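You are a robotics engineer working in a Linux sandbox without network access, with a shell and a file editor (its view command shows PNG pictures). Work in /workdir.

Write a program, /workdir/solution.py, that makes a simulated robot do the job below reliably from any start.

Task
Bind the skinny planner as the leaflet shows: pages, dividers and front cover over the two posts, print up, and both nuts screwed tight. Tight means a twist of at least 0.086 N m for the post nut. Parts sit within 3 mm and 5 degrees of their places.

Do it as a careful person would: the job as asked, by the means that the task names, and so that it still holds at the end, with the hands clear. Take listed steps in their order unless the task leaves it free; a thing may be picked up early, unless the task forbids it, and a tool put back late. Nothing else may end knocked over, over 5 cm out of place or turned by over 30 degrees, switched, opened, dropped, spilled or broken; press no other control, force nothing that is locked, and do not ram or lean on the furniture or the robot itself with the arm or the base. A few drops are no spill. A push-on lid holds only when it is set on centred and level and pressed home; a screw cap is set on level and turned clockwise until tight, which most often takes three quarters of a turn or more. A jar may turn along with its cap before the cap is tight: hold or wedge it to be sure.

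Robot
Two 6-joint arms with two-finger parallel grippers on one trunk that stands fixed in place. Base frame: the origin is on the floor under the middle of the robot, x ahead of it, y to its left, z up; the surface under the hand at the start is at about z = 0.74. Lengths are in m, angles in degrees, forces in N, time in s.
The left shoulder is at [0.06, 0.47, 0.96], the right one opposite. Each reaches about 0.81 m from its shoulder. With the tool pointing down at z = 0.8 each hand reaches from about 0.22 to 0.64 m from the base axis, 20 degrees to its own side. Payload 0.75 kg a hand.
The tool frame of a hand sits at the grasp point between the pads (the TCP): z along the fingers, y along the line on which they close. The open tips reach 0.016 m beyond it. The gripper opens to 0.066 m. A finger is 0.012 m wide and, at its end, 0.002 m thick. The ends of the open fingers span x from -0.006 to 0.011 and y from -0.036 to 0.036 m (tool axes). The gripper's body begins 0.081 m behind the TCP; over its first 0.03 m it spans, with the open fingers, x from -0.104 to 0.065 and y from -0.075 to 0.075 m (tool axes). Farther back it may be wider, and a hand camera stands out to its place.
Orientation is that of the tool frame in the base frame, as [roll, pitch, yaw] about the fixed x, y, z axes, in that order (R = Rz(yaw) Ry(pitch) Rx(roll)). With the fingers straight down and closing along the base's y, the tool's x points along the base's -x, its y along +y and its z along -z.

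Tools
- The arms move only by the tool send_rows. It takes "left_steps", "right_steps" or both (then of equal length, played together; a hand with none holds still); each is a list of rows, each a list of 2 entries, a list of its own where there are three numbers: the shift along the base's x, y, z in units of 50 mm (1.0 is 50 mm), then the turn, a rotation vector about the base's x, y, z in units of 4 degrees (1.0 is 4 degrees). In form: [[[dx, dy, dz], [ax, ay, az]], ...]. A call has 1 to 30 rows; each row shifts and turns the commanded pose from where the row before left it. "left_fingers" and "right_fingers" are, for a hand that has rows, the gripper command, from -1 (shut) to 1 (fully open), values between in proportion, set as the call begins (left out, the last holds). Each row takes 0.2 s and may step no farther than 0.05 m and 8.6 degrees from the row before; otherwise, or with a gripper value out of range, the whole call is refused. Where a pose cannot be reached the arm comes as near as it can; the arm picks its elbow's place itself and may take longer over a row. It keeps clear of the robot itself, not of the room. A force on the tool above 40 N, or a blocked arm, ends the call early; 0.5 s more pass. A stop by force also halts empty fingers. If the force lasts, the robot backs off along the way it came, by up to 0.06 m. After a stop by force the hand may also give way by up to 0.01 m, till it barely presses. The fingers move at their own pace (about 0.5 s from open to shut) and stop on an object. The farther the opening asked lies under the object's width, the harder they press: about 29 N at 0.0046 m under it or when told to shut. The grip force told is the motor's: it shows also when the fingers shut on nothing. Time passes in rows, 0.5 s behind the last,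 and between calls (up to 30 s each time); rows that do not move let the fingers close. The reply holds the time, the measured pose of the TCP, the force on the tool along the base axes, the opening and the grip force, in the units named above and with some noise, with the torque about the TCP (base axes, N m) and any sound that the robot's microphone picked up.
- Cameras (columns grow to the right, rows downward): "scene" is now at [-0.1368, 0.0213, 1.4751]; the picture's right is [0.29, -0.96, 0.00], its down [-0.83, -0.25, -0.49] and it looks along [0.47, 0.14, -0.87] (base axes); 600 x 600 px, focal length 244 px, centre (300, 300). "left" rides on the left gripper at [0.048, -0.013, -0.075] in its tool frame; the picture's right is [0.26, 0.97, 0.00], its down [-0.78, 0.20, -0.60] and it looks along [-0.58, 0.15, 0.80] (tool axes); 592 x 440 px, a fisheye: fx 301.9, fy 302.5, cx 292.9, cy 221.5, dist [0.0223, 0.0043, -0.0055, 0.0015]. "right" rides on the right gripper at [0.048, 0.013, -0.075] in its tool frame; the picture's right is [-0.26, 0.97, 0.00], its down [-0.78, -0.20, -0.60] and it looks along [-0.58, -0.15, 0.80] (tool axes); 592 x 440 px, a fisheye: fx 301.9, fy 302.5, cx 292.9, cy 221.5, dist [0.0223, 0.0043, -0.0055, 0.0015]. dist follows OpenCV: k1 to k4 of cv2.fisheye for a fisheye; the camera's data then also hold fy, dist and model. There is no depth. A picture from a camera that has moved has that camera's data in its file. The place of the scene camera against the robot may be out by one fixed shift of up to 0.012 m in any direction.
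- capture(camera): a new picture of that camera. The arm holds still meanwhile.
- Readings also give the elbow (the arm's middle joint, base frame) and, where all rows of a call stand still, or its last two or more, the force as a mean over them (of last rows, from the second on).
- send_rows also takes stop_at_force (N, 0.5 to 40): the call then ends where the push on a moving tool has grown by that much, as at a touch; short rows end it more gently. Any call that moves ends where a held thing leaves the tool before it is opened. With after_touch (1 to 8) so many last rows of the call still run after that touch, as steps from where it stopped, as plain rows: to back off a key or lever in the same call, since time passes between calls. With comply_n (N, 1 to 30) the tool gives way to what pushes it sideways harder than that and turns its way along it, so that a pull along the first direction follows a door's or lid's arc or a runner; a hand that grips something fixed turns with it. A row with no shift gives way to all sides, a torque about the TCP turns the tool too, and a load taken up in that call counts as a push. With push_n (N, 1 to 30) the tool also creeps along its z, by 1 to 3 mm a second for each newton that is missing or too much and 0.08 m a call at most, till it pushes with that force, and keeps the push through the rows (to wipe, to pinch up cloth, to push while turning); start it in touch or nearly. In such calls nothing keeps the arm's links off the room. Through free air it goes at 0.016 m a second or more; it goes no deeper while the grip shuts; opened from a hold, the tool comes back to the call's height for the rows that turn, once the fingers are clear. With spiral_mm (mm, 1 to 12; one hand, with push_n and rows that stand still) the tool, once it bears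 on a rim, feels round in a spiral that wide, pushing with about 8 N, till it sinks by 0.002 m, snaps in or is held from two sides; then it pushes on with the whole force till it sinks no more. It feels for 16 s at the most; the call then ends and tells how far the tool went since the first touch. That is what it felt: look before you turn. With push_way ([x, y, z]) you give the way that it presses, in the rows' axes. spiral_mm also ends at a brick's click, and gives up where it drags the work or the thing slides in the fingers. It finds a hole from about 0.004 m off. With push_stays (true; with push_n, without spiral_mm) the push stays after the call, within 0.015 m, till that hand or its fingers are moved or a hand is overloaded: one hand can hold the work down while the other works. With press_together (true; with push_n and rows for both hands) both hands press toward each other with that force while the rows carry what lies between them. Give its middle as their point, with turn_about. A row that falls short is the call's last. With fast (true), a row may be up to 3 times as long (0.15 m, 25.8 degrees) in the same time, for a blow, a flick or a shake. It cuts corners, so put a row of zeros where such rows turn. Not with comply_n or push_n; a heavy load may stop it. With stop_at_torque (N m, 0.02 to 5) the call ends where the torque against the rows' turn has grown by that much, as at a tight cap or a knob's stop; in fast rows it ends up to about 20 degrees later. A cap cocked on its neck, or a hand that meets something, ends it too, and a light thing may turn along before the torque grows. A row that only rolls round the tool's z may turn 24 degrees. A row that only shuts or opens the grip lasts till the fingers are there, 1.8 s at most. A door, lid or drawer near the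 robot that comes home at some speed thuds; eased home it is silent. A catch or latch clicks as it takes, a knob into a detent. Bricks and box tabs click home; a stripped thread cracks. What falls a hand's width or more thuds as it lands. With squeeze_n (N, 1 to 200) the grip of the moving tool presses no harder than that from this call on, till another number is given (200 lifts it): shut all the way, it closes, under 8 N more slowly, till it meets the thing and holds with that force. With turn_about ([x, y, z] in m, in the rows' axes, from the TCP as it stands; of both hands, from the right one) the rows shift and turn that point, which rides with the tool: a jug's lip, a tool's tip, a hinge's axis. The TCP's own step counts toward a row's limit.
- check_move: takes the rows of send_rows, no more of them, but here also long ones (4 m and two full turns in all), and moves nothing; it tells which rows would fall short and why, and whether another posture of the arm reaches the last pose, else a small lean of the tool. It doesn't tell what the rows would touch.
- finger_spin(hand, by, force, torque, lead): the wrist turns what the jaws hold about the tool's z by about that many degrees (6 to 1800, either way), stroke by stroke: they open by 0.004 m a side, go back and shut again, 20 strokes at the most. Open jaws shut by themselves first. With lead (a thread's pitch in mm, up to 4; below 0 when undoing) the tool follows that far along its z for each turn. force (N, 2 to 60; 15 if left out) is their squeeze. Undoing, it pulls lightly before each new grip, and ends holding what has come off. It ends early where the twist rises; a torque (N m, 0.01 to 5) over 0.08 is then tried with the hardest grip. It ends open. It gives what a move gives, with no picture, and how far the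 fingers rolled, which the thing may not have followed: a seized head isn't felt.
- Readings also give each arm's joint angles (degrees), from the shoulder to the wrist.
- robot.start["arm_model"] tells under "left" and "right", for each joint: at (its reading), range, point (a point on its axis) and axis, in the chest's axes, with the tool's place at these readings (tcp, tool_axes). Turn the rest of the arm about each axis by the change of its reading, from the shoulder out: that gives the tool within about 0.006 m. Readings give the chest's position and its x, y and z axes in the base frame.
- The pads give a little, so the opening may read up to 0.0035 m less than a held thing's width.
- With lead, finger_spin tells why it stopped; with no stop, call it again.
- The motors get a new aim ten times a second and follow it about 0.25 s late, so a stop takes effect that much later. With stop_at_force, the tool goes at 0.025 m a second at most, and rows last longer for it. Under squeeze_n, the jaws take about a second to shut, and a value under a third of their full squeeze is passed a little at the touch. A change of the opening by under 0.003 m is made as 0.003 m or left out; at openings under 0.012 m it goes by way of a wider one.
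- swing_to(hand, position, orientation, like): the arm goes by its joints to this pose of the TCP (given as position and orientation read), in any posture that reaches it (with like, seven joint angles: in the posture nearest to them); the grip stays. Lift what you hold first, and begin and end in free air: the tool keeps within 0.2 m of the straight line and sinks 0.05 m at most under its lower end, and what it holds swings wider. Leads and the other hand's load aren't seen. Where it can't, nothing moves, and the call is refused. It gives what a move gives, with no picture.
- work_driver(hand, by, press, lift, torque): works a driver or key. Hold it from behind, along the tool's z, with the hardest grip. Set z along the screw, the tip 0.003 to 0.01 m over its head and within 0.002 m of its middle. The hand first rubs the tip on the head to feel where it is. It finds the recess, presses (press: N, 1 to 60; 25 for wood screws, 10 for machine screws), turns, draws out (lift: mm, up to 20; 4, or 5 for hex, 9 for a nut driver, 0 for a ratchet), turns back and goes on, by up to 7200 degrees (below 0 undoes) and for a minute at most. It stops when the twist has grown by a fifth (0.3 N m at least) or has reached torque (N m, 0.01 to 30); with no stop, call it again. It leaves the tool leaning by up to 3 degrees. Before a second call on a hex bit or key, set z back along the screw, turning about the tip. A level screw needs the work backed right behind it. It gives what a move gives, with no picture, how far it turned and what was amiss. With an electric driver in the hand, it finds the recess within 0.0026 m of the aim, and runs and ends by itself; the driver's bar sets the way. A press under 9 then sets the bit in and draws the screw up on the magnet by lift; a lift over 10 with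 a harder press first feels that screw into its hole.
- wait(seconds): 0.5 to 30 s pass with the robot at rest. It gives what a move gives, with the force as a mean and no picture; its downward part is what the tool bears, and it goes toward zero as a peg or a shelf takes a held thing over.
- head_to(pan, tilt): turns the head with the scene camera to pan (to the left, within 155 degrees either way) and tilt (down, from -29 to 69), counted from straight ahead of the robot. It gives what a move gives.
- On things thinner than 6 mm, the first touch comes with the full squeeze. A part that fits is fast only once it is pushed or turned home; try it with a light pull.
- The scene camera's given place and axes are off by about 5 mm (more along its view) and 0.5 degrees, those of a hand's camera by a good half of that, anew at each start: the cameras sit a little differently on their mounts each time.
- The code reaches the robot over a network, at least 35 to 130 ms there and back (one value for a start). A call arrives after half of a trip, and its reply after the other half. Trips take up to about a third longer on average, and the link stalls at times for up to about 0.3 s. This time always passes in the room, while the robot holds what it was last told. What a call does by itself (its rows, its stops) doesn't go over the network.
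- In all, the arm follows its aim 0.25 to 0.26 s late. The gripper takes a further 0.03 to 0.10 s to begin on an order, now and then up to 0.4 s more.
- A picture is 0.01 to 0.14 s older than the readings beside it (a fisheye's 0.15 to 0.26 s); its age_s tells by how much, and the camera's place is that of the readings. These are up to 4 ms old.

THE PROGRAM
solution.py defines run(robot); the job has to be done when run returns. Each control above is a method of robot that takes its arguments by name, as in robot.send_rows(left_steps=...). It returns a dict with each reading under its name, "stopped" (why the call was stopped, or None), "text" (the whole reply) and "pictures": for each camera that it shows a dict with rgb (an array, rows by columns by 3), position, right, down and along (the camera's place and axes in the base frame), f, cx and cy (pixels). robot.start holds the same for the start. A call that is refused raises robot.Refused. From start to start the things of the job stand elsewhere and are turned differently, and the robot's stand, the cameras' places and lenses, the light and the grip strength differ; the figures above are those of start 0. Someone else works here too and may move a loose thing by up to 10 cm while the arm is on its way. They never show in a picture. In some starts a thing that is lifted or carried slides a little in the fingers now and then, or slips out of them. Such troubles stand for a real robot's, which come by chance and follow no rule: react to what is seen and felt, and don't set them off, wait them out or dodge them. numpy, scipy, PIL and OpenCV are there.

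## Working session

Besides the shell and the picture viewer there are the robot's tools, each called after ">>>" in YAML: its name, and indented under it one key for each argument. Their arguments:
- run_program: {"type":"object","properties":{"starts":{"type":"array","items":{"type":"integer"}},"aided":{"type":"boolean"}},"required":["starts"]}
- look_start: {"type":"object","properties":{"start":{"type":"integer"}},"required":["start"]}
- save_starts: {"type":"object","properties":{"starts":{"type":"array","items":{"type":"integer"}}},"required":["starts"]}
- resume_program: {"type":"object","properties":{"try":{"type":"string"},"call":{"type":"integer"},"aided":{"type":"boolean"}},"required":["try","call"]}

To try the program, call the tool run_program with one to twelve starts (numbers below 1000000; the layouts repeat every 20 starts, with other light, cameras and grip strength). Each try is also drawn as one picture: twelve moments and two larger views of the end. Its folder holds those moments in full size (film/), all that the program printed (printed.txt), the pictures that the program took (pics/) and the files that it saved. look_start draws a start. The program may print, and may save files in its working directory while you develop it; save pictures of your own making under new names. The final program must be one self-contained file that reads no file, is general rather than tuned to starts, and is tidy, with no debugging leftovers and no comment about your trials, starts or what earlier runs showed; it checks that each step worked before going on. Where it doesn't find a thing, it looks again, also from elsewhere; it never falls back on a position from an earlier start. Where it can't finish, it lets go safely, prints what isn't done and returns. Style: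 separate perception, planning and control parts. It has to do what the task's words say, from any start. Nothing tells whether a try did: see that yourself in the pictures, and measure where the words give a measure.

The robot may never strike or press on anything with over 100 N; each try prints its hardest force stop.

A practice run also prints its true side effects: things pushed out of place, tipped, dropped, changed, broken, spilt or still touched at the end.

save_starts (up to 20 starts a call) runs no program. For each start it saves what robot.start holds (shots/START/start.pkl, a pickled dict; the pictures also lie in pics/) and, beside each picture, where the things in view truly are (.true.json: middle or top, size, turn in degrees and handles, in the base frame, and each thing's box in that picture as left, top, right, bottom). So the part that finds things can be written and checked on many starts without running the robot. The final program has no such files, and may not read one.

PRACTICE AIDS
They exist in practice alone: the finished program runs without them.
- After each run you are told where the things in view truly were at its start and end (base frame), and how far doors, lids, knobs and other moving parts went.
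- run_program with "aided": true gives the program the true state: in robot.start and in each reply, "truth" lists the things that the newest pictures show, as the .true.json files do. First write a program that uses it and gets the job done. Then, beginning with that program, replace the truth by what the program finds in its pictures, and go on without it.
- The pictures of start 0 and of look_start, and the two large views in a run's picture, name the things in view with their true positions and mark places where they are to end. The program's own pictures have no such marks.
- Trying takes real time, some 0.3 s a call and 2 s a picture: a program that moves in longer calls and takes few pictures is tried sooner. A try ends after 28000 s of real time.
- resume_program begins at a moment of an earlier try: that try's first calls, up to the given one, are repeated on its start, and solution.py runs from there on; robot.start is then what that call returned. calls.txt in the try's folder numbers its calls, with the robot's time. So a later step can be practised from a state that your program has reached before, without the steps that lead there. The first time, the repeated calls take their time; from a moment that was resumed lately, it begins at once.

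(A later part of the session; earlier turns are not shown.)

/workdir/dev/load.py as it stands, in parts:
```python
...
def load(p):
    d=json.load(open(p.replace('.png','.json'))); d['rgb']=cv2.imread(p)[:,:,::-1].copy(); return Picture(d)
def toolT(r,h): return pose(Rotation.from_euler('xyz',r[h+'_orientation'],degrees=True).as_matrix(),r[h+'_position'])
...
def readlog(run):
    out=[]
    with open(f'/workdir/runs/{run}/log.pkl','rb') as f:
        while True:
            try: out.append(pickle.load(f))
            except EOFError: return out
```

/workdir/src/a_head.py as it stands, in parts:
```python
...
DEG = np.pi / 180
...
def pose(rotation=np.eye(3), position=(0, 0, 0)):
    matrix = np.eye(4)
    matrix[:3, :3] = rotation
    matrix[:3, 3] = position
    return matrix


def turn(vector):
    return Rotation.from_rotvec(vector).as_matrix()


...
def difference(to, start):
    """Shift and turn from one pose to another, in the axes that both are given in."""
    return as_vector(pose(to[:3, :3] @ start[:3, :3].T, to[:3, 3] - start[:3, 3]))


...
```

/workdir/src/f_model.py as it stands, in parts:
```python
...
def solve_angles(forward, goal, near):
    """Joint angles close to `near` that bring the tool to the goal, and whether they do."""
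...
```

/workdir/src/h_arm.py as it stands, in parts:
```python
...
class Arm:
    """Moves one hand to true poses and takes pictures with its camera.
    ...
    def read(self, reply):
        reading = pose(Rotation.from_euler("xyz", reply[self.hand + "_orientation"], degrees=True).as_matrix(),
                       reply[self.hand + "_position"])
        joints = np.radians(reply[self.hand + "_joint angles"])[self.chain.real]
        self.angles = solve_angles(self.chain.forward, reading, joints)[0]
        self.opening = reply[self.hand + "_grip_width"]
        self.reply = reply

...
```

>>> run_program:
  starts: [8,28,48,68]
  aided: true

```text
start 8: the program ran to its end; ended at 218 s after 99 calls; force stops 0; side effects: none; picture: runs/015_start8/film.png
truly, at the start (base frame, m): back cover middle [0.35, 0.26, 0.757], turned -73.0 degrees; note page block middle [0.353, 0.491, 0.76], turned -89.0 degrees; teal tab divider middle [0.349, -0.097, 0.759], turned -94.0 degrees; week page block middle [0.354, 0.405, 0.76], turned -89.0 degrees; orange tab divider middle [0.362, 0.074, 0.759], turned -94.0 degrees; month page block middle [0.352, 0.577, 0.76], turned -89.0 degrees; striped front cover middle [0.35, -0.011, 0.759], turned -94.0 degrees; post nut middle [0.252, 0.397, 0.751], turned -167.0 degrees; post nut middle [0.246, -0.003, 0.751], turned 86.0 degrees; cover tray middle [0.335, -0.01, 0.749], turned -94.0 degrees; planner leaflet middle [0.618, 0.238, 0.873], turned -91.0 degrees; page tray middle [0.338, 0.491, 0.749], turned -89.0 degrees; folded teal t-shirt middle [0.53, -0.405, 0.771], turned -89.0 degrees
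truly, at the end (base frame, m): back cover middle [0.271, 0.281, 0.757], turned 104.0 degrees; note page block middle [0.353, 0.491, 0.76], turned -89.0 degrees; teal tab divider middle [0.349, -0.097, 0.759], turned -94.0 degrees; week page block middle [0.354, 0.405, 0.76], turned -89.0 degrees; orange tab divider middle [0.362, 0.074, 0.759], turned -94.0 degrees; month page block middle [0.352, 0.577, 0.76], turned -89.0 degrees; striped front cover middle [0.35, -0.011, 0.759], turned -94.0 degrees; post nut middle [0.311, 0.271, 0.772], turned 111.0 degrees; post nut middle [0.246, -0.003, 0.751], turned 86.0 degrees; page tray middle [0.338, 0.491, 0.749], turned -89.0 degrees; cover tray middle [0.335, -0.01, 0.749], turned -94.0 degrees; planner leaflet middle [0.618, 0.238, 0.873], turned -91.0 degrees; folded teal t-shirt middle [0.53, -0.405, 0.771], turned -89.0 degrees
 Tz 0.19 w 0.0134 j6 14.1 [([0.348, 0.259, 0.757], -77.0, 0), ([0.309, 0.269, 0.772], 86.0, 0)]
back      t=140 [-3.8 -0.  -6.5 -0.3  0.1] F [-3.1, 2.9, 0.5] Tz -0.09 w 0.0244 j6 132.0 
press 14  t=142 [-3.6 -0.2 -7.  -0.2  0.3] F [-3.86, 2.05, 14.24] Tz -0.06 w 0.0134 j6 132.4 
turn 2123 118 tq0.06 t=152 [-3.7  1.2 -7.3  0.2  0.7] F [-1.43, 0.45, 14.02] Tz 0.19 w 0.0134 j6 14.6 [([0.347, 0.259, 0.757], -76.0, 0), ([0.308, 0.268, 0.772], -34.0, 0)]
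back      t=157 [-3.3  0.9 -6.8 -0.2  0. ] F [-3.3, 2.1, 0.3] Tz -0.05 w 0.0244 j6 132.1 
press 12  t=159 [-3.4  0.8 -7.1 -0.1  0. ] F [-0.53, 0.52, 9.87] Tz -0.08 w 0.0136 j6 133.0 
turn 2153 30 tq0.06 t=163 [-3.1  0.9 -7.1 -0.1  0.1] F [0.1, -1.1, 1.0] Tz -0.32 w 0.0136 j6 103.0 stopped in row 7 ([([0.347, 0.259, 0.757], -76.0, 0), ([0.307, 0.268, 0.772], -63.0, 0)]
back      t=167 [ 2.7 -1.5 -7.  -0.7 -1.8] F [0.5, 1.2, 0.5] Tz -0.04 w 0.0246 j6 135.3 
press 13  t=169 [ 2.2 -1.5 -7.4 -0.5 -1.6] F [-1.24, 1.24, 12.33] Tz 0.03 w 0.0136 j6 135.5 
turn 2254 101 tq0.09 t=178 [-3.8 -3.7 -9.9 -1.3 -0.6] F [0.6, -0.7, 1.7] Tz -0.22 w 0.0136 j6 34.2 stopped in row 21 [([0.317, 0.225, 0.758], -134.0, 1), ([0.305, 0.264, 0.772], -127.0, 1)]
back      t=182 [-1.2  1.  -8.5  0.5 -0.4] F [-4.0, 4.3, 1.7] Tz -0.19 w 0.0246 j6 135.2 
press 12  t=184 [-1.2  0.5 -8.7  0.6 -0.4] F [-1.17, 2.09, 13.67] Tz -0.05 w 0.0136 j6 136.0 
turn 2267 12 tq0.09 t=186 [-1.1 -0.3 -9.5  0.5 -0.3] F [1.1, -0.1, 2.1] Tz -0.28 w 0.0136 j6 123.5 stopped in row 4 ([([0.318, 0.224, 0.757], -140.0, 0), ([0.309, 0.264, 0.772], -133.0, 0)]
back      t=191 [ -1.5  -0.  -10.2  -0.5  -0.3] F [-0.4, 0.4, -3.6] Tz -0.16 w 0.0246 j6 134.1 
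press 10  t=192 [ -0.7  -0.5 -10.3  -0.8  -0.7] F [5.32, -3.46, 6.04] Tz -0.18 w 0.0136 j6 134.2 
turn 2381 115 tq0.12 t=203 [ -5.7   3.7 -11.1  -2.1   1.5] F [-1.2, 1.9, 1.8] Tz -0.18 w 0.0136 j6 19.3 stopped in row 24 [([0.258, 0.271, 0.757], 119.0, 0), ([0.299, 0.273, 0.772], 126.0, 0)]
back      t=208 [-4.4  1.3 -9.3  0.7 -0. ] F [-3.6, 2.9, -1.0] Tz -0.23 w 0.0246 j6 135.1 
press 13  t=210 [-3.   0.8 -8.6  0.9 -0.1] F [-0.96, 1.52, 11.22] Tz -0.09 w 0.0139 j6 136.2 
turn 2452 71 tq0.15 t=216 [ -4.5   0.3 -10.4  -0.1  -0.1] F [0.1, 0.6, -0.1] Tz -0.25 w 0.0128 j6 65.3 stopped in row 15 [([0.271, 0.28, 0.757], 103.0, 0), ([0.311, 0.271, 0.772], 111.0, 0)]
open      t=218 [ -4.7   0.7 -10.3  -0.    0.1] F [-1.76, 2.53, 0.77] Tz -0.07 w 0.0257 j6 65.8 [([0.271, 0.281, 0.757], 104.0, 0), ([0.311, 0.271, 0.772], 111.0, 0)]

start 28: the program ran to its end; ended at 219 s after 97 calls; force stops 0; side effects: none; picture: runs/015_start28/film.png
truly, at the start (base frame, m): back cover middle [0.349, 0.26, 0.757], turned -73.0 degrees; note page block middle [0.353, 0.491, 0.76], turned -89.0 degrees; teal tab divider middle [0.349, -0.097, 0.759], turned -94.0 degrees; week page block middle [0.353, 0.405, 0.76], turned -89.0 degrees; orange tab divider middle [0.362, 0.074, 0.759], turned -94.0 degrees; month page block middle [0.352, 0.577, 0.76], turned -89.0 degrees; striped front cover middle [0.35, -0.011, 0.759], turned -94.0 degrees; post nut middle [0.252, 0.397, 0.751], turned -167.0 degrees; post nut middle [0.246, -0.003, 0.751], turned 86.0 degrees; cover tray middle [0.335, -0.01, 0.749], turned -94.0 degrees; planner leaflet middle [0.618, 0.239, 0.873], turned -91.0 degrees; page tray middle [0.338, 0.491, 0.749], turned -89.0 degrees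; folded teal t-shirt middle [0.53, -0.404, 0.771], turned -89.0 degrees; folded teal t-shirt middle [0.54, -0.4, 0.75], turned -91.0 degrees
truly, at the end (base frame, m): back cover middle [0.3, 0.31, 0.757], turned 40.0 degrees; note page block middle [0.355, 0.5, 0.76], turned -91.0 degrees; teal tab divider middle [0.349, -0.097, 0.759], turned -94.0 degrees; week page block middle [0.354, 0.414, 0.76], turned -91.0 degrees; orange tab divider middle [0.362, 0.074, 0.759], turned -94.0 degrees; month page block middle [0.356, 0.586, 0.76], turned -91.0 degrees; striped front cover middle [0.35, -0.011, 0.759], turned -94.0 degrees; post nut middle [0.309, 0.27, 0.772], turned 46.0 degrees; post nut middle [0.246, -0.003, 0.751], turned 86.0 degrees; cover tray middle [0.335, -0.01, 0.749], turned -94.0 degrees; page tray middle [0.34, 0.501, 0.749], turned -91.0 degrees; planner leaflet middle [0.618, 0.239, 0.873], turned -91.0 degrees; folded teal t-shirt middle [0.53, -0.404, 0.771], turned -89.0 degrees; folded teal t-shirt middle [0.54, -0.4, 0.75], turned -91.0 degrees
.9  0.3  0.1] F [0.38, -0.38, 11.43] Tz 0.20 w 0.0137 j6 15.6 [([0.348, 0.26, 0.757], -73.0, 0), ([0.308, 0.267, 0.772], 87.0, 0)]
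back      t=139 [-1.8 -0.6 -6.4  0.  -0.2] F [-3.7, 3.3, -0.2] Tz -0.06 w 0.0246 j6 134.1 
press 12  t=141 [-1.8 -0.8 -6.8  0.  -0.1] F [-1.06, 0.26, 10.96] Tz 0.05 w 0.0134 j6 134.2 
turn 2127 120 tq0.06 t=152 [-2.3 -0.1 -7.2  0.1  0.1] F [0.26, -0.32, 11.81] Tz -0.08 w 0.0134 j6 14.5 [([0.348, 0.259, 0.757], -73.0, 0), ([0.308, 0.267, 0.772], -35.0, 0)]
back      t=156 [-1.7 -1.3 -6.8 -0.2 -0.2] F [-0.9, -0.3, -0.3] Tz -0.16 w 0.0246 j6 133.3 
press 12  t=158 [-1.8 -1.5 -7.1 -0.2 -0.1] F [-1.57, 0.69, 11.37] Tz -0.09 w 0.0134 j6 133.7 
turn 2156 29 tq0.06 t=161 [-2.3 -1.1 -7.1 -0.2  0.1] F [1.9, -0.6, 0.9] Tz -0.30 w 0.0134 j6 104.5 stopped in row 8 ([([0.347, 0.26, 0.757], -73.0, 0), ([0.307, 0.267, 0.772], -64.0, 0)]
back      t=166 [ 2.3 -2.9 -8.1 -0.7 -1.2] F [1.4, -0.9, 2.0] Tz -0.18 w 0.0246 j6 134.9 
press 12  t=168 [ 2.4 -2.6 -8.6 -0.7 -1.3] F [0.79, -0.26, 14.31] Tz -0.03 w 0.0134 j6 135.3 
turn 2187 32 tq0.09 t=171 [-0.1 -5.3 -9.  -0.9 -1.1] F [3.0, -1.1, 0.9] Tz -0.20 w 0.0137 j6 103.8 stopped in row 7 ([([0.344, 0.241, 0.757], -96.0, 0), ([0.31, 0.263, 0.772], -90.0, 0)]
back      t=175 [ 1.1 -1.  -9.1 -0.1 -0.9] F [0.2, -0.7, 0.2] Tz -0.10 w 0.0246 j6 135.4 
press 10  t=177 [ 0.9 -1.  -9.5 -0.1 -0.9] F [1.61, -1.35, 9.13] Tz 0.04 w 0.0137 j6 135.6 
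turn 2309 122 tq0.09 t=187 [ -5.    0.5 -11.3  -1.7   0.6] F [-5.85, 1.59, 9.78] Tz 0.19 w 0.0137 j6 13.8 [([0.278, 0.236, 0.757], 172.0, 0), ([0.301, 0.269, 0.772], 178.0, 0)]
back      t=192 [  0.4   1.1 -11.2  -0.   -0.2] F [4.9, -2.1, -4.5] Tz -0.10 w 0.0248 j6 134.9 
press 11  t=193 [  0.    1.4 -11.4   0.   -0.4] F [6.8, -3.29, 5.72] Tz -0.11 w 0.0137 j6 135.4 
turn 2431 122 tq0.12 t=205 [ -4.    3.3 -12.2  -1.8   0.8] F [-3.25, 1.99, 8.56] Tz 0.19 w 0.0137 j6 13.5 [([0.282, 0.306, 0.757], 58.0, 0), ([0.303, 0.271, 0.772], 64.0, 0)]
back      t=209 [ -0.9   0.9 -10.1   0.3  -0. ] F [0.8, 0.2, -3.6] Tz -0.12 w 0.0248 j6 134.8 
press 14  t=211 [ -0.7   0.1 -10.4   0.1  -0.1] F [4.48, -2.3, 7.22] Tz -0.02 w 0.0139 j6 135.5 
turn 2508 77 tq0.15 t=218 [ -4.9   0.3 -11.5  -1.    0.5] F [2.1, -0.3, 3.5] Tz -0.35 w 0.0126 j6 58.1 stopped in row 16 [([0.3, 0.309, 0.757], 40.0, 0), ([0.309, 0.27, 0.772], 46.0, 0)]
open      t=219 [ -5.    0.6 -11.5  -0.9   0.6] F [-0.92, 1.77, 0.51] Tz -0.05 w 0.0256 j6 59.3 [([0.3, 0.31, 0.757], 40.0, 0), ([0.309, 0.27, 0.772], 46.0, 0)]

start 48: the program ran to its end; ended at 215 s after 91 calls; force stops 0; side effects: none; picture: runs/015_start48/film.png
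truly, at the start (base frame, m): back cover middle [0.35, 0.26, 0.757], turned -73.0 degrees; note page block middle [0.353, 0.491, 0.76], turned -89.0 degrees; teal tab divider middle [0.349, -0.097, 0.759], turned -94.0 degrees; week page block middle [0.354, 0.405, 0.76], turned -89.0 degrees; orange tab divider middle [0.362, 0.074, 0.759], turned -94.0 degrees; month page block middle [0.352, 0.577, 0.76], turned -89.0 degrees; striped front cover middle [0.35, -0.011, 0.759], turned -94.0 degrees; post nut middle [0.252, 0.397, 0.751], turned -167.0 degrees; post nut middle [0.246, -0.003, 0.751], turned 86.0 degrees; planner leaflet middle [0.618, 0.238, 0.873], turned -91.0 degrees; page tray middle [0.338, 0.491, 0.749], turned -89.0 degrees; cover tray middle [0.335, -0.01, 0.749], turned -94.0 degrees
truly, at the end (base frame, m): back cover middle [0.288, 0.305, 0.757], turned 56.0 degrees; note page block middle [0.353, 0.491, 0.76], turned -89.0 degrees; teal tab divider middle [0.349, -0.097, 0.759], turned -94.0 degrees; week page block middle [0.354, 0.405, 0.76], turned -89.0 degrees; orange tab divider middle [0.362, 0.074, 0.759], turned -94.0 degrees; month page block middle [0.352, 0.577, 0.76], turned -89.0 degrees; striped front cover middle [0.35, -0.011, 0.759], turned -94.0 degrees; post nut middle [0.307, 0.27, 0.772], turned 64.0 degrees; post nut middle [0.246, -0.003, 0.751], turned 86.0 degrees; page tray middle [0.338, 0.491, 0.749], turned -89.0 degrees; cover tray middle [0.335, -0.01, 0.749], turned -94.0 degrees; planner leaflet middle [0.618, 0.238, 0.873], turned -91.0 degrees
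] F [0.76, -0.07, 9.65] Tz 0.07 w 0.0137 j6 14.0 [([0.349, 0.261, 0.757], -74.0, 0), ([0.309, 0.268, 0.772], 85.0, 0)]
back      t=131 [-0.9 -0.1 -6.8 -0.3 -0.6] F [-0.9, 0.7, 0.8] Tz -0.16 w 0.0246 j6 133.3 
press 13  t=133 [-1.1 -0.2 -7.  -0.3 -0.5] F [0.47, -0.22, 10.74] Tz -0.13 w 0.0137 j6 133.5 
turn 2128 119 tq0.06 t=142 [-1.6  0.  -7.5  0.  -0.1] F [-1.01, 0.49, 11.1] Tz 0.03 w 0.0137 j6 14.5 [([0.348, 0.261, 0.757], -74.0, 0), ([0.308, 0.268, 0.772], -35.0, 0)]
back      t=147 [-1.5 -0.7 -7.  -0.1 -0.4] F [-1.2, 0.5, -0.4] Tz -0.11 w 0.0246 j6 133.6 
press 13  t=148 [-1.3 -1.  -7.3 -0.3 -0.4] F [1.13, -0.79, 11.09] Tz -0.05 w 0.0137 j6 133.5 
turn 2154 26 tq0.06 t=152 [-1.6 -0.9 -7.4 -0.4 -0.3] F [2.4, -1.1, 0.3] Tz -0.31 w 0.0137 j6 107.4 stopped in row 6 ([([0.348, 0.261, 0.757], -74.0, 0), ([0.308, 0.268, 0.772], -62.0, 0)]
back      t=157 [ 2.3 -2.1 -8.9 -0.5 -1.6] F [0.1, 1.6, 2.4] Tz -0.04 w 0.0246 j6 135.4 
press 13  t=159 [ 1.5 -2.1 -9.4 -0.5 -1.4] F [0.59, 0.46, 15.36] Tz 0.08 w 0.0137 j6 135.7 
turn 2276 122 tq0.09 t=170 [ -4.9  -2.7 -14.3  -1.4  -0.3] F [-4.48, 0.18, 9.23] Tz 0.17 w 0.0137 j6 13.2 [([0.315, 0.228, 0.757], -136.0, 0), ([0.303, 0.266, 0.772], -129.0, 0)]
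back      t=174 [ -0.8   0.  -12.8   0.   -0.5] F [1.6, 0.9, -3.0] Tz -0.08 w 0.0246 j6 135.3 
press 10  t=176 [ -1.   -0.1 -12.9   0.   -0.7] F [4.22, -2.03, 4.77] Tz -0.18 w 0.0137 j6 135.6 
turn 2310 34 tq0.09 t=180 [ -3.3  -1.3 -13.7  -0.6  -0.3] F [1.4, -0.8, 3.4] Tz -0.13 w 0.0137 j6 101.7 stopped in row 8 ([([0.299, 0.226, 0.757], -163.0, 0), ([0.306, 0.266, 0.772], -155.0, 0)]
back      t=184 [ -1.5   0.1 -11.5  -0.1  -0.7] F [2.3, -1.1, -3.2] Tz -0.18 w 0.0246 j6 135.5 
press 14  t=186 [ -2.7   0.2 -12.    0.1  -0.5] F [1.58, -0.31, 9.18] Tz -0.12 w 0.0137 j6 135.9 
turn 2433 122 tq0.12 t=198 [ -7.3   4.2 -13.8  -2.2   1.4] F [-4.11, 2.76, 8.46] Tz 0.17 w 0.0137 j6 13.5 [([0.26, 0.279, 0.757], 110.0, 0), ([0.3, 0.273, 0.772], 117.0, 0)]
back      t=202 [-1.6  1.1 -9.7  0.  -0.3] F [0.3, 0.9, -3.8] Tz -0.02 w 0.0246 j6 134.9 
press 15  t=204 [-1.3  0.6 -9.9 -0.1 -0.4] F [2.12, -0.28, 10.23] Tz -0.06 w 0.0137 j6 135.6 
turn 2554 122 tq0.15 t=214 [ -7.5   2.7 -12.4  -2.5   0.9] F [0.0, -0.6, 3.5] Tz 0.03 w 0.0129 j6 13.9 stopped in row 25 [([0.287, 0.305, 0.757], 56.0, 0), ([0.307, 0.27, 0.772], 64.0, 0)]
open      t=215 [ -7.2   2.2 -12.4  -2.5   0.8] F [0.03, -0.88, 1.27] Tz 0.07 w 0.0257 j6 13.9 [([0.288, 0.305, 0.757], 56.0, 0), ([0.307, 0.27, 0.772], 64.0, 0)]

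start 68: the program ran to its end; ended at 213 s after 97 calls; force stops 0; side effects: none; picture: runs/015_start68/film.png
truly, at the start (base frame, m): back cover middle [0.349, 0.26, 0.757], turned -73.0 degrees; note page block middle [0.353, 0.491, 0.76], turned -89.0 degrees; teal tab divider middle [0.349, -0.097, 0.759], turned -94.0 degrees; week page block middle [0.353, 0.405, 0.76], turned -89.0 degrees; orange tab divider middle [0.362, 0.074, 0.759], turned -94.0 degrees; month page block middle [0.352, 0.577, 0.76], turned -89.0 degrees; striped front cover middle [0.35, -0.011, 0.759], turned -94.0 degrees; post nut middle [0.252, 0.397, 0.751], turned -167.0 degrees; post nut middle [0.246, -0.003, 0.751], turned 86.0 degrees; planner leaflet middle [0.618, 0.239, 0.873], turned -91.0 degrees; cover tray middle [0.335, -0.01, 0.749], turned -94.0 degrees; page tray middle [0.338, 0.491, 0.749], turned -89.0 degrees
truly, at the end (base frame, m): back cover middle [0.273, 0.293, 0.757], turned 94.0 degrees; note page block middle [0.353, 0.491, 0.76], turned -89.0 degrees; teal tab divider middle [0.349, -0.097, 0.759], turned -94.0 degrees; week page block middle [0.353, 0.405, 0.76], turned -89.0 degrees; orange tab divider middle [0.362, 0.074, 0.759], turned -94.0 degrees; month page block middle [0.352, 0.577, 0.76], turned -89.0 degrees; striped front cover middle [0.35, -0.011, 0.759], turned -94.0 degrees; post nut middle [0.31, 0.277, 0.772], turned 102.0 degrees; post nut middle [0.246, -0.003, 0.751], turned 86.0 degrees; page tray middle [0.338, 0.491, 0.749], turned -89.0 degrees; cover tray middle [0.335, -0.01, 0.749], turned -94.0 degrees; planner leaflet middle [0.618, 0.239, 0.873], turned -91.0 degrees
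w 0.0136 j6 12.6 [([0.348, 0.261, 0.757], -79.0, 0), ([0.309, 0.272, 0.772], 86.0, 0)]
back      t=136 [-1.2  1.6 -8.2 -0.2 -0.3] F [1.4, 0.9, -3.0] Tz -0.17 w 0.0246 j6 132.8 
press 12  t=138 [-2.   1.3 -8.4 -0.3 -0.1] F [-0.47, 0.35, 8.73] Tz 0.03 w 0.0137 j6 132.7 
turn 2129 119 tq0.06 t=149 [-2.6  2.  -8.8 -0.1  0.4] F [-2.35, 2.02, 8.52] Tz 0.18 w 0.0137 j6 13.3 [([0.346, 0.261, 0.757], -79.0, 0), ([0.307, 0.272, 0.772], -34.0, 0)]
back      t=153 [-2.1  1.7 -8.4 -0.3  0.1] F [0.0, 0.6, -1.3] Tz -0.16 w 0.0247 j6 131.9 
press 14  t=155 [-1.4  2.  -8.7 -0.2 -0.1] F [1.44, 0.04, 9.53] Tz -0.04 w 0.0137 j6 132.9 
turn 2164 36 tq0.06 t=159 [-2.   1.6 -9.1 -0.3  0.1] F [0.5, -0.8, 1.8] Tz -0.21 w 0.0137 j6 97.3 stopped in row 9 ([([0.347, 0.261, 0.757], -79.0, 0), ([0.308, 0.273, 0.772], -70.0, 0)]
back      t=164 [ 0.4 -0.8 -9.8 -0.7 -0.9] F [-4.8, 3.9, 1.1] Tz -0.17 w 0.0247 j6 133.9 
press 15  t=166 [  0.1  -1.  -11.8  -0.5  -0.8] F [-0.87, 0.73, 17.55] Tz -0.03 w 0.0137 j6 134.7 
turn 2178 14 tq0.09 t=168 [ -0.4  -1.9 -13.   -0.7  -0.7] F [2.9, -1.5, 1.2] Tz -0.29 w 0.0136 j6 120.9 stopped in row 4 ([([0.348, 0.257, 0.757], -82.0, 0), ([0.309, 0.27, 0.772], -74.0, 0)]
back      t=172 [ -1.3  -1.3 -12.9  -0.6  -0.4] F [1.8, -2.0, -3.6] Tz -0.19 w 0.0247 j6 133.0 
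press 11  t=174 [ -1.8  -0.7 -13.2  -0.4  -0.2] F [1.72, -1.11, 5.29] Tz -0.09 w 0.0138 j6 133.3 
turn 2290 112 tq0.09 t=183 [ -5.7   1.1 -13.9  -1.5   0.9] F [2.5, -0.9, 1.8] Tz -0.29 w 0.0136 j6 21.2 stopped in row 23 [([0.285, 0.236, 0.757], 178.0, 0), ([0.305, 0.271, 0.772], -174.0, 0)]
back      t=189 [ -3.2   2.3 -11.9   0.9   0.3] F [-1.9, 3.3, -1.2] Tz -0.06 w 0.0246 j6 135.2 
press 14  t=190 [ -3.5   2.  -12.    0.9   0.4] F [-2.16, 2.78, 8.68] Tz -0.03 w 0.0139 j6 135.6 
turn 2412 122 tq0.12 t=201 [ -4.7   1.8 -15.5  -0.7   0.5] F [2.73, -2.97, 6.48] Tz 0.22 w 0.0138 j6 14.0 [([0.263, 0.277, 0.757], 112.0, 0), ([0.303, 0.273, 0.772], 120.0, 0)]
back      t=205 [ -2.8   2.1 -10.6   0.3   0.4] F [-1.2, 3.4, -2.5] Tz -0.18 w 0.0248 j6 134.4 
press 16  t=207 [ -1.6   2.2 -11.    0.5   0.2] F [-1.33, 3.33, 11.75] Tz -0.05 w 0.0137 j6 135.3 
turn 2458 47 tq0.15 t=212 [ -2.5   2.  -12.1   0.3   0.4] F [1.9, -1.6, 3.5] Tz -0.22 w 0.0127 j6 88.7 stopped in row 10 [([0.273, 0.293, 0.757], 94.0, 0), ([0.31, 0.277, 0.772], 102.0, 0)]
open      t=213 [ -2.7   2.5 -12.    0.4   0.5] F [-0.89, 1.65, 0.99] Tz -0.08 w 0.0257 j6 89.3 [([0.273, 0.293, 0.757], 94.0, 0), ([0.31, 0.277, 0.772], 102.0, 0)]
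```

```bash
cd /workdir; for r in runs/015*; do echo $r; grep -E "^(set|turn|open)" $r/printed.txt | cut -c1-200 ; done
```

```text
runs/015_start28
set       t=44 [-1.5  0.2 -3.2  0.1  0.2] F [-2.68, 3.04, 8.48] Tz -0.13 w 0.0137 j6 133.7 [([0.347, 0.26, 0.757], -73.0, 0), ([0.308, 0.268, 0.776], -67.0, 0)]
turn 269 269 tq0.09 t=51 [-1.5  0.7 -3.7  0.2 -0.1] F [-0.84, -0.02, 5.04] Tz 0.19 w 0.0137 j6 -135.3 [([0.347, 0.26, 0.757], -74.0, 0), ([0.308, 0.268, 0.776], 24.0, 0)]
turn 539 270 tq0.09 t=63 [-1.8  0.8 -4.2  0.2  0.1] F [-0.05, -0.03, 7.51] Tz 0.05 w 0.0137 j6 -136.1 [([0.347, 0.26, 0.757], -74.0, 0), ([0.308, 0.268, 0.775], 114.0, 0)]
turn 810 270 tq0.09 t=74 [-1.1  1.9 -4.9 -0.  -0. ] F [-0.09, 1.05, 9.42] Tz 0.12 w 0.0134 j6 -135.8 [([0.347, 0.261, 0.757], -74.0, 0), ([0.307, 0.269, 0.775], -155.0, 0)]
turn 1079 270 tq0.09 t=85 [-0.7  1.4 -5.  -0.1 -0.1] F [0.24, 0.13, 14.74] Tz 0.13 w 0.0137 j6 -135.3 [([0.348, 0.261, 0.757], -74.0, 0), ([0.308, 0.268, 0.774], -65.0, 0)]
turn 1350 270 tq0.09 t=97 [-2.3  0.6 -5.5  0.1  0.1] F [-1.55, 1.27, 10.58] Tz 0.02 w 0.0137 j6 -136.1 [([0.348, 0.26, 0.757], -74.0, 0), ([0.308, 0.268, 0.773], 25.0, 0)]
turn 1619 270 tq0.09 t=108 [-0.4  0.9 -5.9 -0.2 -0. ] F [-0.36, 1.17, 9.43] Tz 0.10 w 0.0134 j6 -135.3 [([0.347, 0.26, 0.757], -73.0, 0), ([0.307, 0.268, 0.773], 116.0, 0)]
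turn 1888 269 tq0.09 t=119 [-0.4  0.4 -6.6 -0.3 -0.1] F [0.84, 0.04, 9.66] Tz 0.05 w 0.0134 j6 -135.4 [([0.348, 0.26, 0.757], -74.0, 0), ([0.308, 0.268, 0.772], -154.0, 0)]
turn 2007 118 tq0.06 t=135 [-1.8  0.4 -6.9  0.3  0.1] F [0.38, -0.38, 11.43] Tz 0.20 w 0.0137 j6 15.6 [([0.348, 0.26, 0.757], -73.0, 0), ([0.308, 0.267, 0.772], 87.0, 0)]
turn 2127 120 tq0.06 t=152 [-2.3 -0.1 -7.2  0.1  0.1] F [0.26, -0.32, 11.81] Tz -0.08 w 0.0134 j6 14.5 [([0.348, 0.259, 0.757], -73.0, 0), ([0.308, 0.267, 0.772], -35.0, 0)]
turn 2156 29 tq0.06 t=161 [-2.3 -1.1 -7.1 -0.2  0.1] F [1.9, -0.6, 0.9] Tz -0.30 w 0.0134 j6 104.5 stopped in row 8 ([([0.347, 0.26, 0.757], -73.0, 0), ([0.307, 0.267, 0.772], -64.0, 0)]
turn 2187 32 tq0.09 t=171 [-0.1 -5.3 -9.  -0.9 -1.1] F [3.0, -1.1, 0.9] Tz -0.20 w 0.0137 j6 103.8 stopped in row 7 ([([0.344, 0.241, 0.757], -96.0, 0), ([0.31, 0.263, 0.772], -90.0, 0)]
turn 2309 122 tq0.09 t=187 [ -5.    0.5 -11.3  -1.7   0.6] F [-5.85, 1.59, 9.78] Tz 0.19 w 0.0137 j6 13.8 [([0.278, 0.236, 0.757], 172.0, 0), ([0.301, 0.269, 0.772], 178.0, 0)]
turn 2431 122 tq0.12 t=205 [ -4.    3.3 -12.2  -1.8   0.8] F [-3.25, 1.99, 8.56] Tz 0.19 w 0.0137 j6 13.5 [([0.282, 0.306, 0.757], 58.0, 0), ([0.303, 0.271, 0.772], 64.0, 0)]
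turn 2508 77 tq0.15 t=218 [ -4.9   0.3 -11.5  -1.    0.5] F [2.1, -0.3, 3.5] Tz -0.35 w 0.0126 j6 58.1 stopped in row 16 [([0.3, 0.309, 0.757], 40.0, 0), ([0.309, 0.27, 0.772], 46.0, 0)]
open      t=219 [ -5.    0.6 -11.5  -0.9   0.6] F [-0.92, 1.77, 0.51] Tz -0.05 w 0.0256 j6 59.3 [([0.3, 0.31, 0.757], 40.0, 0), ([0.309, 0.27, 0.772], 46.0, 0)]
runs/015_start48
set       t=30 [-1.7  0.7 -2.6  0.3  0.4] F [-1.18, 2.07, 9.55] Tz 0.06 w 0.0137 j6 134.5 [([0.348, 0.261, 0.757], -73.0, 0), ([0.308, 0.269, 0.776], -66.0, 0)]
turn 270 270 tq0.09 t=38 [-3.1  1.3 -3.2  0.2 -0. ] F [-0.12, -0.85, 5.54] Tz 0.17 w 0.0137 j6 -135.7 [([0.347, 0.262, 0.757], -74.0, 0), ([0.307, 0.27, 0.776], 24.0, 0)]
turn 539 269 tq0.09 t=49 [-3.1  2.2 -4.   0.2 -0.4] F [-0.79, 0.52, 8.64] Tz 0.20 w 0.0137 j6 -135.1 [([0.347, 0.263, 0.757], -74.0, 0), ([0.307, 0.271, 0.775], 115.0, 0)]
turn 809 270 tq0.09 t=62 [-3.2  1.6 -4.8  0.3 -0.3] F [0.12, -0.19, 11.29] Tz 0.01 w 0.0137 j6 -135.5 [([0.347, 0.262, 0.757], -74.0, 0), ([0.307, 0.27, 0.775], -155.0, 0)]
turn 1079 270 tq0.09 t=74 [-2.   1.8 -5.  -0.  -0.1] F [-0.86, 0.99, 9.43] Tz 0.07 w 0.0137 j6 -135.9 [([0.347, 0.262, 0.757], -74.0, 0), ([0.307, 0.27, 0.774], -65.0, 0)]
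turn 1349 270 tq0.09 t=86 [-1.1  1.8 -5.7 -0.  -0.1] F [-1.47, 1.23, 9.18] Tz 0.12 w 0.0137 j6 -136.0 [([0.347, 0.262, 0.757], -74.0, 0), ([0.308, 0.27, 0.773], 25.0, 0)]
turn 1619 270 tq0.09 t=98 [-1.6  1.6 -6.3 -0.1 -0.2] F [-0.66, 0.26, 9.39] Tz 0.05 w 0.0137 j6 -135.8 [([0.348, 0.262, 0.757], -74.0, 0), ([0.308, 0.27, 0.773], 115.0, 0)]
turn 1888 270 tq0.09 t=109 [-1.4  1.4 -6.8  0.  -0.2] F [-2.06, 1.49, 10.21] Tz 0.07 w 0.0137 j6 -135.8 [([0.348, 0.262, 0.757], -74.0, 0), ([0.308, 0.27, 0.772], -154.0, 0)]
turn 2009 120 tq0.06 t=126 [-1.3  0.2 -7.2 -0.2 -0.4] F [0.76, -0.07, 9.65] Tz 0.07 w 0.0137 j6 14.0 [([0.349, 0.261, 0.757], -74.0, 0), ([0.309, 0.268, 0.772], 85.0, 0)]
turn 2128 119 tq0.06 t=142 [-1.6  0.  -7.5  0.  -0.1] F [-1.01, 0.49, 11.1] Tz 0.03 w 0.0137 j6 14.5 [([0.348, 0.261, 0.757], -74.0, 0), ([0.308, 0.268, 0.772], -35.0, 0)]
turn 2154 26 tq0.06 t=152 [-1.6 -0.9 -7.4 -0.4 -0.3] F [2.4, -1.1, 0.3] Tz -0.31 w 0.0137 j6 107.4 stopped in row 6 ([([0.348, 0.261, 0.757], -74.0, 0), ([0.308, 0.268, 0.772], -62.0, 0)]
turn 2276 122 tq0.09 t=170 [ -4.9  -2.7 -14.3  -1.4  -0.3] F [-4.48, 0.18, 9.23] Tz 0.17 w 0.0137 j6 13.2 [([0.315, 0.228, 0.757], -136.0, 0), ([0.303, 0.266, 0.772], -129.0, 0)]
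turn 2310 34 tq0.09 t=180 [ -3.3  -1.3 -13.7  -0.6  -0.3] F [1.4, -0.8, 3.4] Tz -0.13 w 0.0137 j6 101.7 stopped in row 8 ([([0.299, 0.226, 0.757], -163.0, 0), ([0.306, 0.266, 0.772], -155.0, 0)]
turn 2433 122 tq0.12 t=198 [ -7.3   4.2 -13.8  -2.2   1.4] F [-4.11, 2.76, 8.46] Tz 0.17 w 0.0137 j6 13.5 [([0.26, 0.279, 0.757], 110.0, 0), ([0.3, 0.273, 0.772], 117.0, 0)]
turn 2554 122 tq0.15 t=214 [ -7.5   2.7 -12.4  -2.5   0.9] F [0.0, -0.6, 3.5] Tz 0.03 w 0.0129 j6 13.9 stopped in row 25 [([0.287, 0.305, 0.757], 56.0, 0), ([0.307, 0.27, 0.772], 64.0, 0)]
open      t=215 [ -7.2   2.2 -12.4  -2.5   0.8] F [0.03, -0.88, 1.27] Tz 0.07 w 0.0257 j6 13.9 [([0.288, 0.305, 0.757], 56.0, 0), ([0.307, 0.27, 0.772], 64.0, 0)]
runs/015_start68
set       t=38 [-2.   1.4 -3.8  0.3  0.6] F [0.33, 1.08, 9.41] Tz -0.06 w 0.0137 j6 133.9 [([0.347, 0.261, 0.757], -74.0, 0), ([0.308, 0.269, 0.776], -66.0, 0)]
turn 270 270 tq0.09 t=46 [-4.3  2.8 -4.4  0.4 -0.1] F [-2.17, -0.1, 7.59] Tz 0.20 w 0.0137 j6 -136.7 [([0.347, 0.263, 0.757], -78.0, 0), ([0.308, 0.274, 0.776], 24.0, 0)]
turn 540 270 tq0.09 t=57 [-2.2  2.8 -5.1  0.1 -0.3] F [0.69, -0.46, 8.21] Tz -0.02 w 0.0137 j6 -137.0 [([0.346, 0.262, 0.757], -78.0, 0), ([0.307, 0.273, 0.775], 115.0, 0)]
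turn 810 270 tq0.09 t=69 [-1.3  3.1 -5.9 -0.2 -0.3] F [1.48, -0.65, 8.36] Tz 0.05 w 0.0136 j6 -137.0 [([0.346, 0.263, 0.757], -78.0, 0), ([0.307, 0.273, 0.775], -155.0, 0)]
turn 1079 270 tq0.09 t=81 [-0.8  3.2 -6.  -0.2 -0.3] F [-2.2, 2.57, 10.46] Tz 0.07 w 0.0137 j6 -136.8 [([0.347, 0.262, 0.757], -78.0, 0), ([0.308, 0.273, 0.774], -65.0, 0)]
turn 1349 270 tq0.09 t=92 [-0.6  3.5 -6.6 -0.3 -0.3] F [-0.27, 1.54, 10.04] Tz 0.04 w 0.0136 j6 -137.0 [([0.346, 0.262, 0.757], -78.0, 0), ([0.307, 0.273, 0.773], 26.0, 0)]
turn 1619 270 tq0.09 t=103 [-1.3  3.5 -7.7 -0.3 -0.2] F [-0.22, 1.37, 9.78] Tz 0.06 w 0.0136 j6 -137.0 [([0.346, 0.262, 0.757], -79.0, 0), ([0.307, 0.274, 0.773], 116.0, 0)]
turn 1889 270 tq0.09 t=114 [-1.9  2.5 -8.1 -0.2 -0.2] F [0.19, 0.75, 10.07] Tz 0.03 w 0.0137 j6 -136.9 [([0.346, 0.261, 0.757], -79.0, 0), ([0.307, 0.273, 0.772], -154.0, 0)]
turn 2009 120 tq0.06 t=131 [-2.5  2.3 -9.1 -0.2  0.4] F [-0.62, 1.24, 14.38] Tz 0.01 w 0.0136 j6 12.6 [([0.348, 0.261, 0.757], -79.0, 0), ([0.309, 0.272, 0.772], 86.0, 0)]
turn 2129 119 tq0.06 t=149 [-2.6  2.  -8.8 -0.1  0.4] F [-2.35, 2.02, 8.52] Tz 0.18 w 0.0137 j6 13.3 [([0.346, 0.261, 0.757], -79.0, 0), ([0.307, 0.272, 0.772], -34.0, 0)]
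turn 2164 36 tq0.06 t=159 [-2.   1.6 -9.1 -0.3  0.1] F [0.5, -0.8, 1.8] Tz -0.21 w 0.0137 j6 97.3 stopped in row 9 ([([0.347, 0.261, 0.757], -79.0, 0), ([0.308, 0.273, 0.772], -70.0, 0)]
turn 2178 14 tq0.09 t=168 [ -0.4  -1.9 -13.   -0.7  -0.7] F [2.9, -1.5, 1.2] Tz -0.29 w 0.0136 j6 120.9 stopped in row 4 ([([0.348, 0.257, 0.757], -82.0, 0), ([0.309, 0.27, 0.772], -74.0, 0)]
turn 2290 112 tq0.09 t=183 [ -5.7   1.1 -13.9  -1.5   0.9] F [2.5, -0.9, 1.8] Tz -0.29 w 0.0136 j6 21.2 stopped in row 23 [([0.285, 0.236, 0.757], 178.0, 0), ([0.305, 0.271, 0.772], -174.0, 0)]
turn 2412 122 tq0.12 t=201 [ -4.7   1.8 -15.5  -0.7   0.5] F [2.73, -2.97, 6.48] Tz 0.22 w 0.0138 j6 14.0 [([0.263, 0.277, 0.757], 112.0, 0), ([0.303, 0.273, 0.772], 120.0, 0)]
turn 2458 47 tq0.15 t=212 [ -2.5   2.  -12.1   0.3   0.4] F [1.9, -1.6, 3.5] Tz -0.22 w 0.0127 j6 88.7 stopped in row 10 [([0.273, 0.293, 0.757], 94.0, 0), ([0.31, 0.277, 0.772], 102.0, 0)]
open      t=213 [ -2.7   2.5 -12.    0.4   0.5] F [-0.89, 1.65, 0.99] Tz -0.08 w 0.0257 j6 89.3 [([0.273, 0.293, 0.757], 94.0, 0), ([0.31, 0.277, 0.772], 102.0, 0)]
runs/015_start8
set       t=41 [-2.5  1.2 -3.4  0.4  0.5] F [-0.3, 1.35, 7.94] Tz -0.06 w 0.0136 j6 133.2 [([0.348, 0.261, 0.757], -74.0, 0), ([0.308, 0.269, 0.776], -67.0, 0)]
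turn 269 269 tq0.09 t=48 [-3.5  2.3 -3.8  0.4 -0.5] F [0.79, -0.42, 3.68] Tz 0.21 w 0.0136 j6 -135.9 [([0.347, 0.261, 0.757], -76.0, 0), ([0.307, 0.27, 0.776], 24.0, 0)]
turn 538 269 tq0.09 t=60 [-2.9  3.1 -4.4  0.2 -0.6] F [-1.57, 0.94, 6.03] Tz 0.23 w 0.0134 j6 -136.0 [([0.346, 0.261, 0.757], -76.0, 0), ([0.307, 0.27, 0.775], 115.0, 0)]
turn 808 270 tq0.09 t=72 [-3.1  3.1 -4.9  0.2 -0.3] F [-1.57, 0.85, 7.97] Tz 0.10 w 0.0134 j6 -137.0 [([0.346, 0.261, 0.757], -76.0, 0), ([0.307, 0.27, 0.775], -155.0, 0)]
turn 1077 270 tq0.09 t=84 [-1.6  3.3 -5.   0.  -0.5] F [-0.88, 0.98, 8.05] Tz 0.05 w 0.0134 j6 -137.1 [([0.347, 0.261, 0.757], -76.0, 0), ([0.308, 0.27, 0.774], -65.0, 0)]
turn 1347 269 tq0.09 t=96 [-1.2  2.4 -5.6 -0.3 -0.5] F [-0.53, 1.95, 9.34] Tz 0.11 w 0.0134 j6 -136.6 [([0.347, 0.26, 0.757], -76.0, 0), ([0.308, 0.27, 0.773], 25.0, 0)]
turn 1617 270 tq0.09 t=108 [-2.3  1.8 -5.9 -0.1 -0.4] F [-0.5, 0.77, 7.98] Tz 0.06 w 0.0134 j6 -137.3 [([0.347, 0.26, 0.757], -76.0, 0), ([0.307, 0.269, 0.773], 115.0, 0)]
turn 1886 270 tq0.09 t=119 [-1.9  1.3 -6.8 -0.2 -0.4] F [0.61, -0.47, 8.94] Tz 0.10 w 0.0136 j6 -137.0 [([0.348, 0.259, 0.757], -76.0, 0), ([0.308, 0.269, 0.772], -155.0, 0)]
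turn 2005 119 tq0.06 t=136 [-2.9  1.7 -7.   0.1  0.6] F [0.24, -0.08, 11.15] Tz 0.19 w 0.0134 j6 14.1 [([0.348, 0.259, 0.757], -77.0, 0), ([0.309, 0.269, 0.772], 86.0, 0)]
turn 2123 118 tq0.06 t=152 [-3.7  1.2 -7.3  0.2  0.7] F [-1.43, 0.45, 14.02] Tz 0.19 w 0.0134 j6 14.6 [([0.347, 0.259, 0.757], -76.0, 0), ([0.308, 0.268, 0.772], -34.0, 0)]
turn 2153 30 tq0.06 t=163 [-3.1  0.9 -7.1 -0.1  0.1] F [0.1, -1.1, 1.0] Tz -0.32 w 0.0136 j6 103.0 stopped in row 7 ([([0.347, 0.259, 0.757], -76.0, 0), ([0.307, 0.268, 0.772], -63.0, 0)]
turn 2254 101 tq0.09 t=178 [-3.8 -3.7 -9.9 -1.3 -0.6] F [0.6, -0.7, 1.7] Tz -0.22 w 0.0136 j6 34.2 stopped in row 21 [([0.317, 0.225, 0.758], -134.0, 1), ([0.305, 0.264, 0.772], -127.0, 1)]
turn 2267 12 tq0.09 t=186 [-1.1 -0.3 -9.5  0.5 -0.3] F [1.1, -0.1, 2.1] Tz -0.28 w 0.0136 j6 123.5 stopped in row 4 ([([0.318, 0.224, 0.757], -140.0, 0), ([0.309, 0.264, 0.772], -133.0, 0)]
turn 2381 115 tq0.12 t=203 [ -5.7   3.7 -11.1  -2.1   1.5] F [-1.2, 1.9, 1.8] Tz -0.18 w 0.0136 j6 19.3 stopped in row 24 [([0.258, 0.271, 0.757], 119.0, 0), ([0.299, 0.273, 0.772], 126.0, 0)]
turn 2452 71 tq0.15 t=216 [ -4.5   0.3 -10.4  -0.1  -0.1] F [0.1, 0.6, -0.1] Tz -0.25 w 0.0128 j6 65.3 stopped in row 15 [([0.271, 0.28, 0.757], 103.0, 0), ([0.311, 0.271, 0.772], 111.0, 0)]
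open      t=218 [ -4.7   0.7 -10.3  -0.    0.1] F [-1.76, 2.53, 0.77] Tz -0.07 w 0.0257 j6 65.8 [([0.271, 0.281, 0.757], 104.0, 0), ([0.311, 0.271, 0.772], 111.0, 0)]
```

```bash
cd /workdir
cat > dev/an8.py <<'E'
exec(open('dev/load.py').read())
for run in ('015_start8','015_start28','015_start48','015_start68'):
  log=readlog(run); st=log[0][2]
  class R: start=st
  L=Arm(R,'left'); print(run,st['left_position'],st['left_orientation'])
  C=pose(np.diag([-1.,1,-1]),st['left_position']); reset=False; A=[[],[]];B=[[],[]]
  for i,(n,k,r) in enumerate(log[1:]):
    if n!='send_rows': continue
    for s,a in k['left_steps']:
        C=pose(turn(np.array(a)*4*DEG)@C[:3,:3],C[:3,3]+np.array(s)*.05)
    L.read(r); qc=solve_angles(L.chain.forward,C,L.angles)[0]
    if k.get('left_fingers')==-.25:
        A[reset].append(difference(toolT(r,'left'),C)*np.r_[[1e3]*3,[1/DEG]*3]); B[reset].append((L.angles-qc)/DEG)
    if r['stopped']:
        reset=True; C=toolT(r,'left')
  for k in (0,1): print('   reset',k,len(A[k]),np.mean(A[k],0),np.std(A[k],0),np.mean(B[k],0))
print([l for l in r['text'].split('\n')][-3:])
print([ (r['stopped']) for n,k,r in log[1:] if n=='send_rows' and r['stopped']][0])
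E
python dev/an8.py
```

```text
015_start8 [0.3547, 0.2943, 1.0493] [179.4, -1.0, 179.9]
   reset 0 9 [-3.85  3.89  0.07  0.74  1.09 -0.89] [0.77 0.66 0.71 0.09 0.15 0.26] [-0.18 -0.11  0.17  0.07  1.28 -1.09]
   reset 1 4 [-1.16  1.81 -1.15  1.11  0.22  0.29] [1.76 0.65 1.39 0.58 0.44 0.51] [ 0.34  0.3  -0.19 -1.33  0.72  1.73]
015_start28 [0.3409, 0.2418, 0.9996] [179.2, -0.9, 179.9]
   reset 0 9 [-3.26  2.76  1.39  0.79  0.98 -0.65] [0.41 0.81 0.71 0.13 0.14 0.21] [-0.02 -0.22 -0.07 -0.12  1.56 -0.53]
   reset 1 4 [ 0.55  0.87 -1.12  0.52 -0.04  0.16] [0.31 1.16 1.67 0.27 0.25 0.14] [ 0.09  0.29 -0.18 -0.76  0.16  0.87]
015_start48 [0.4411, 0.3213, 0.9705] [179.5, -1.2, 179.8]
   reset 0 9 [-2.59  4.02  2.69  0.83  1.07 -0.66] [0.43 0.7  0.48 0.11 0.16 0.13] [-0.28 -0.43 -0.11 -0.1   1.91 -0.82]
   reset 1 4 [ 0.1   2.2  -1.8   0.74  0.06  0.3 ] [1.   0.71 1.89 0.19 0.3  0.16] [ 0.02  0.35 -0.08 -0.98  0.2   1.13]
015_start68 [0.4504, 0.308, 1.0108] [179.5, -1.2, 179.9]
   reset 0 9 [-3.2   4.01  2.73  0.8   1.   -0.75] [0.77 0.52 0.3  0.06 0.16 0.2 ] [-0.21 -0.52  0.05 -0.15  1.77 -0.79]
   reset 1 4 [-2.02  2.66 -1.68  1.09  0.55  0.13] [1.19 1.19 1.63 0.64 0.42 0.3 ] [ 0.17  0.35 -0.1  -0.96  0.82  1.11]
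['taken']
stopped in row 9 (left hand): the torque grew by the amount asked; the commanded pose is now the measured one
```

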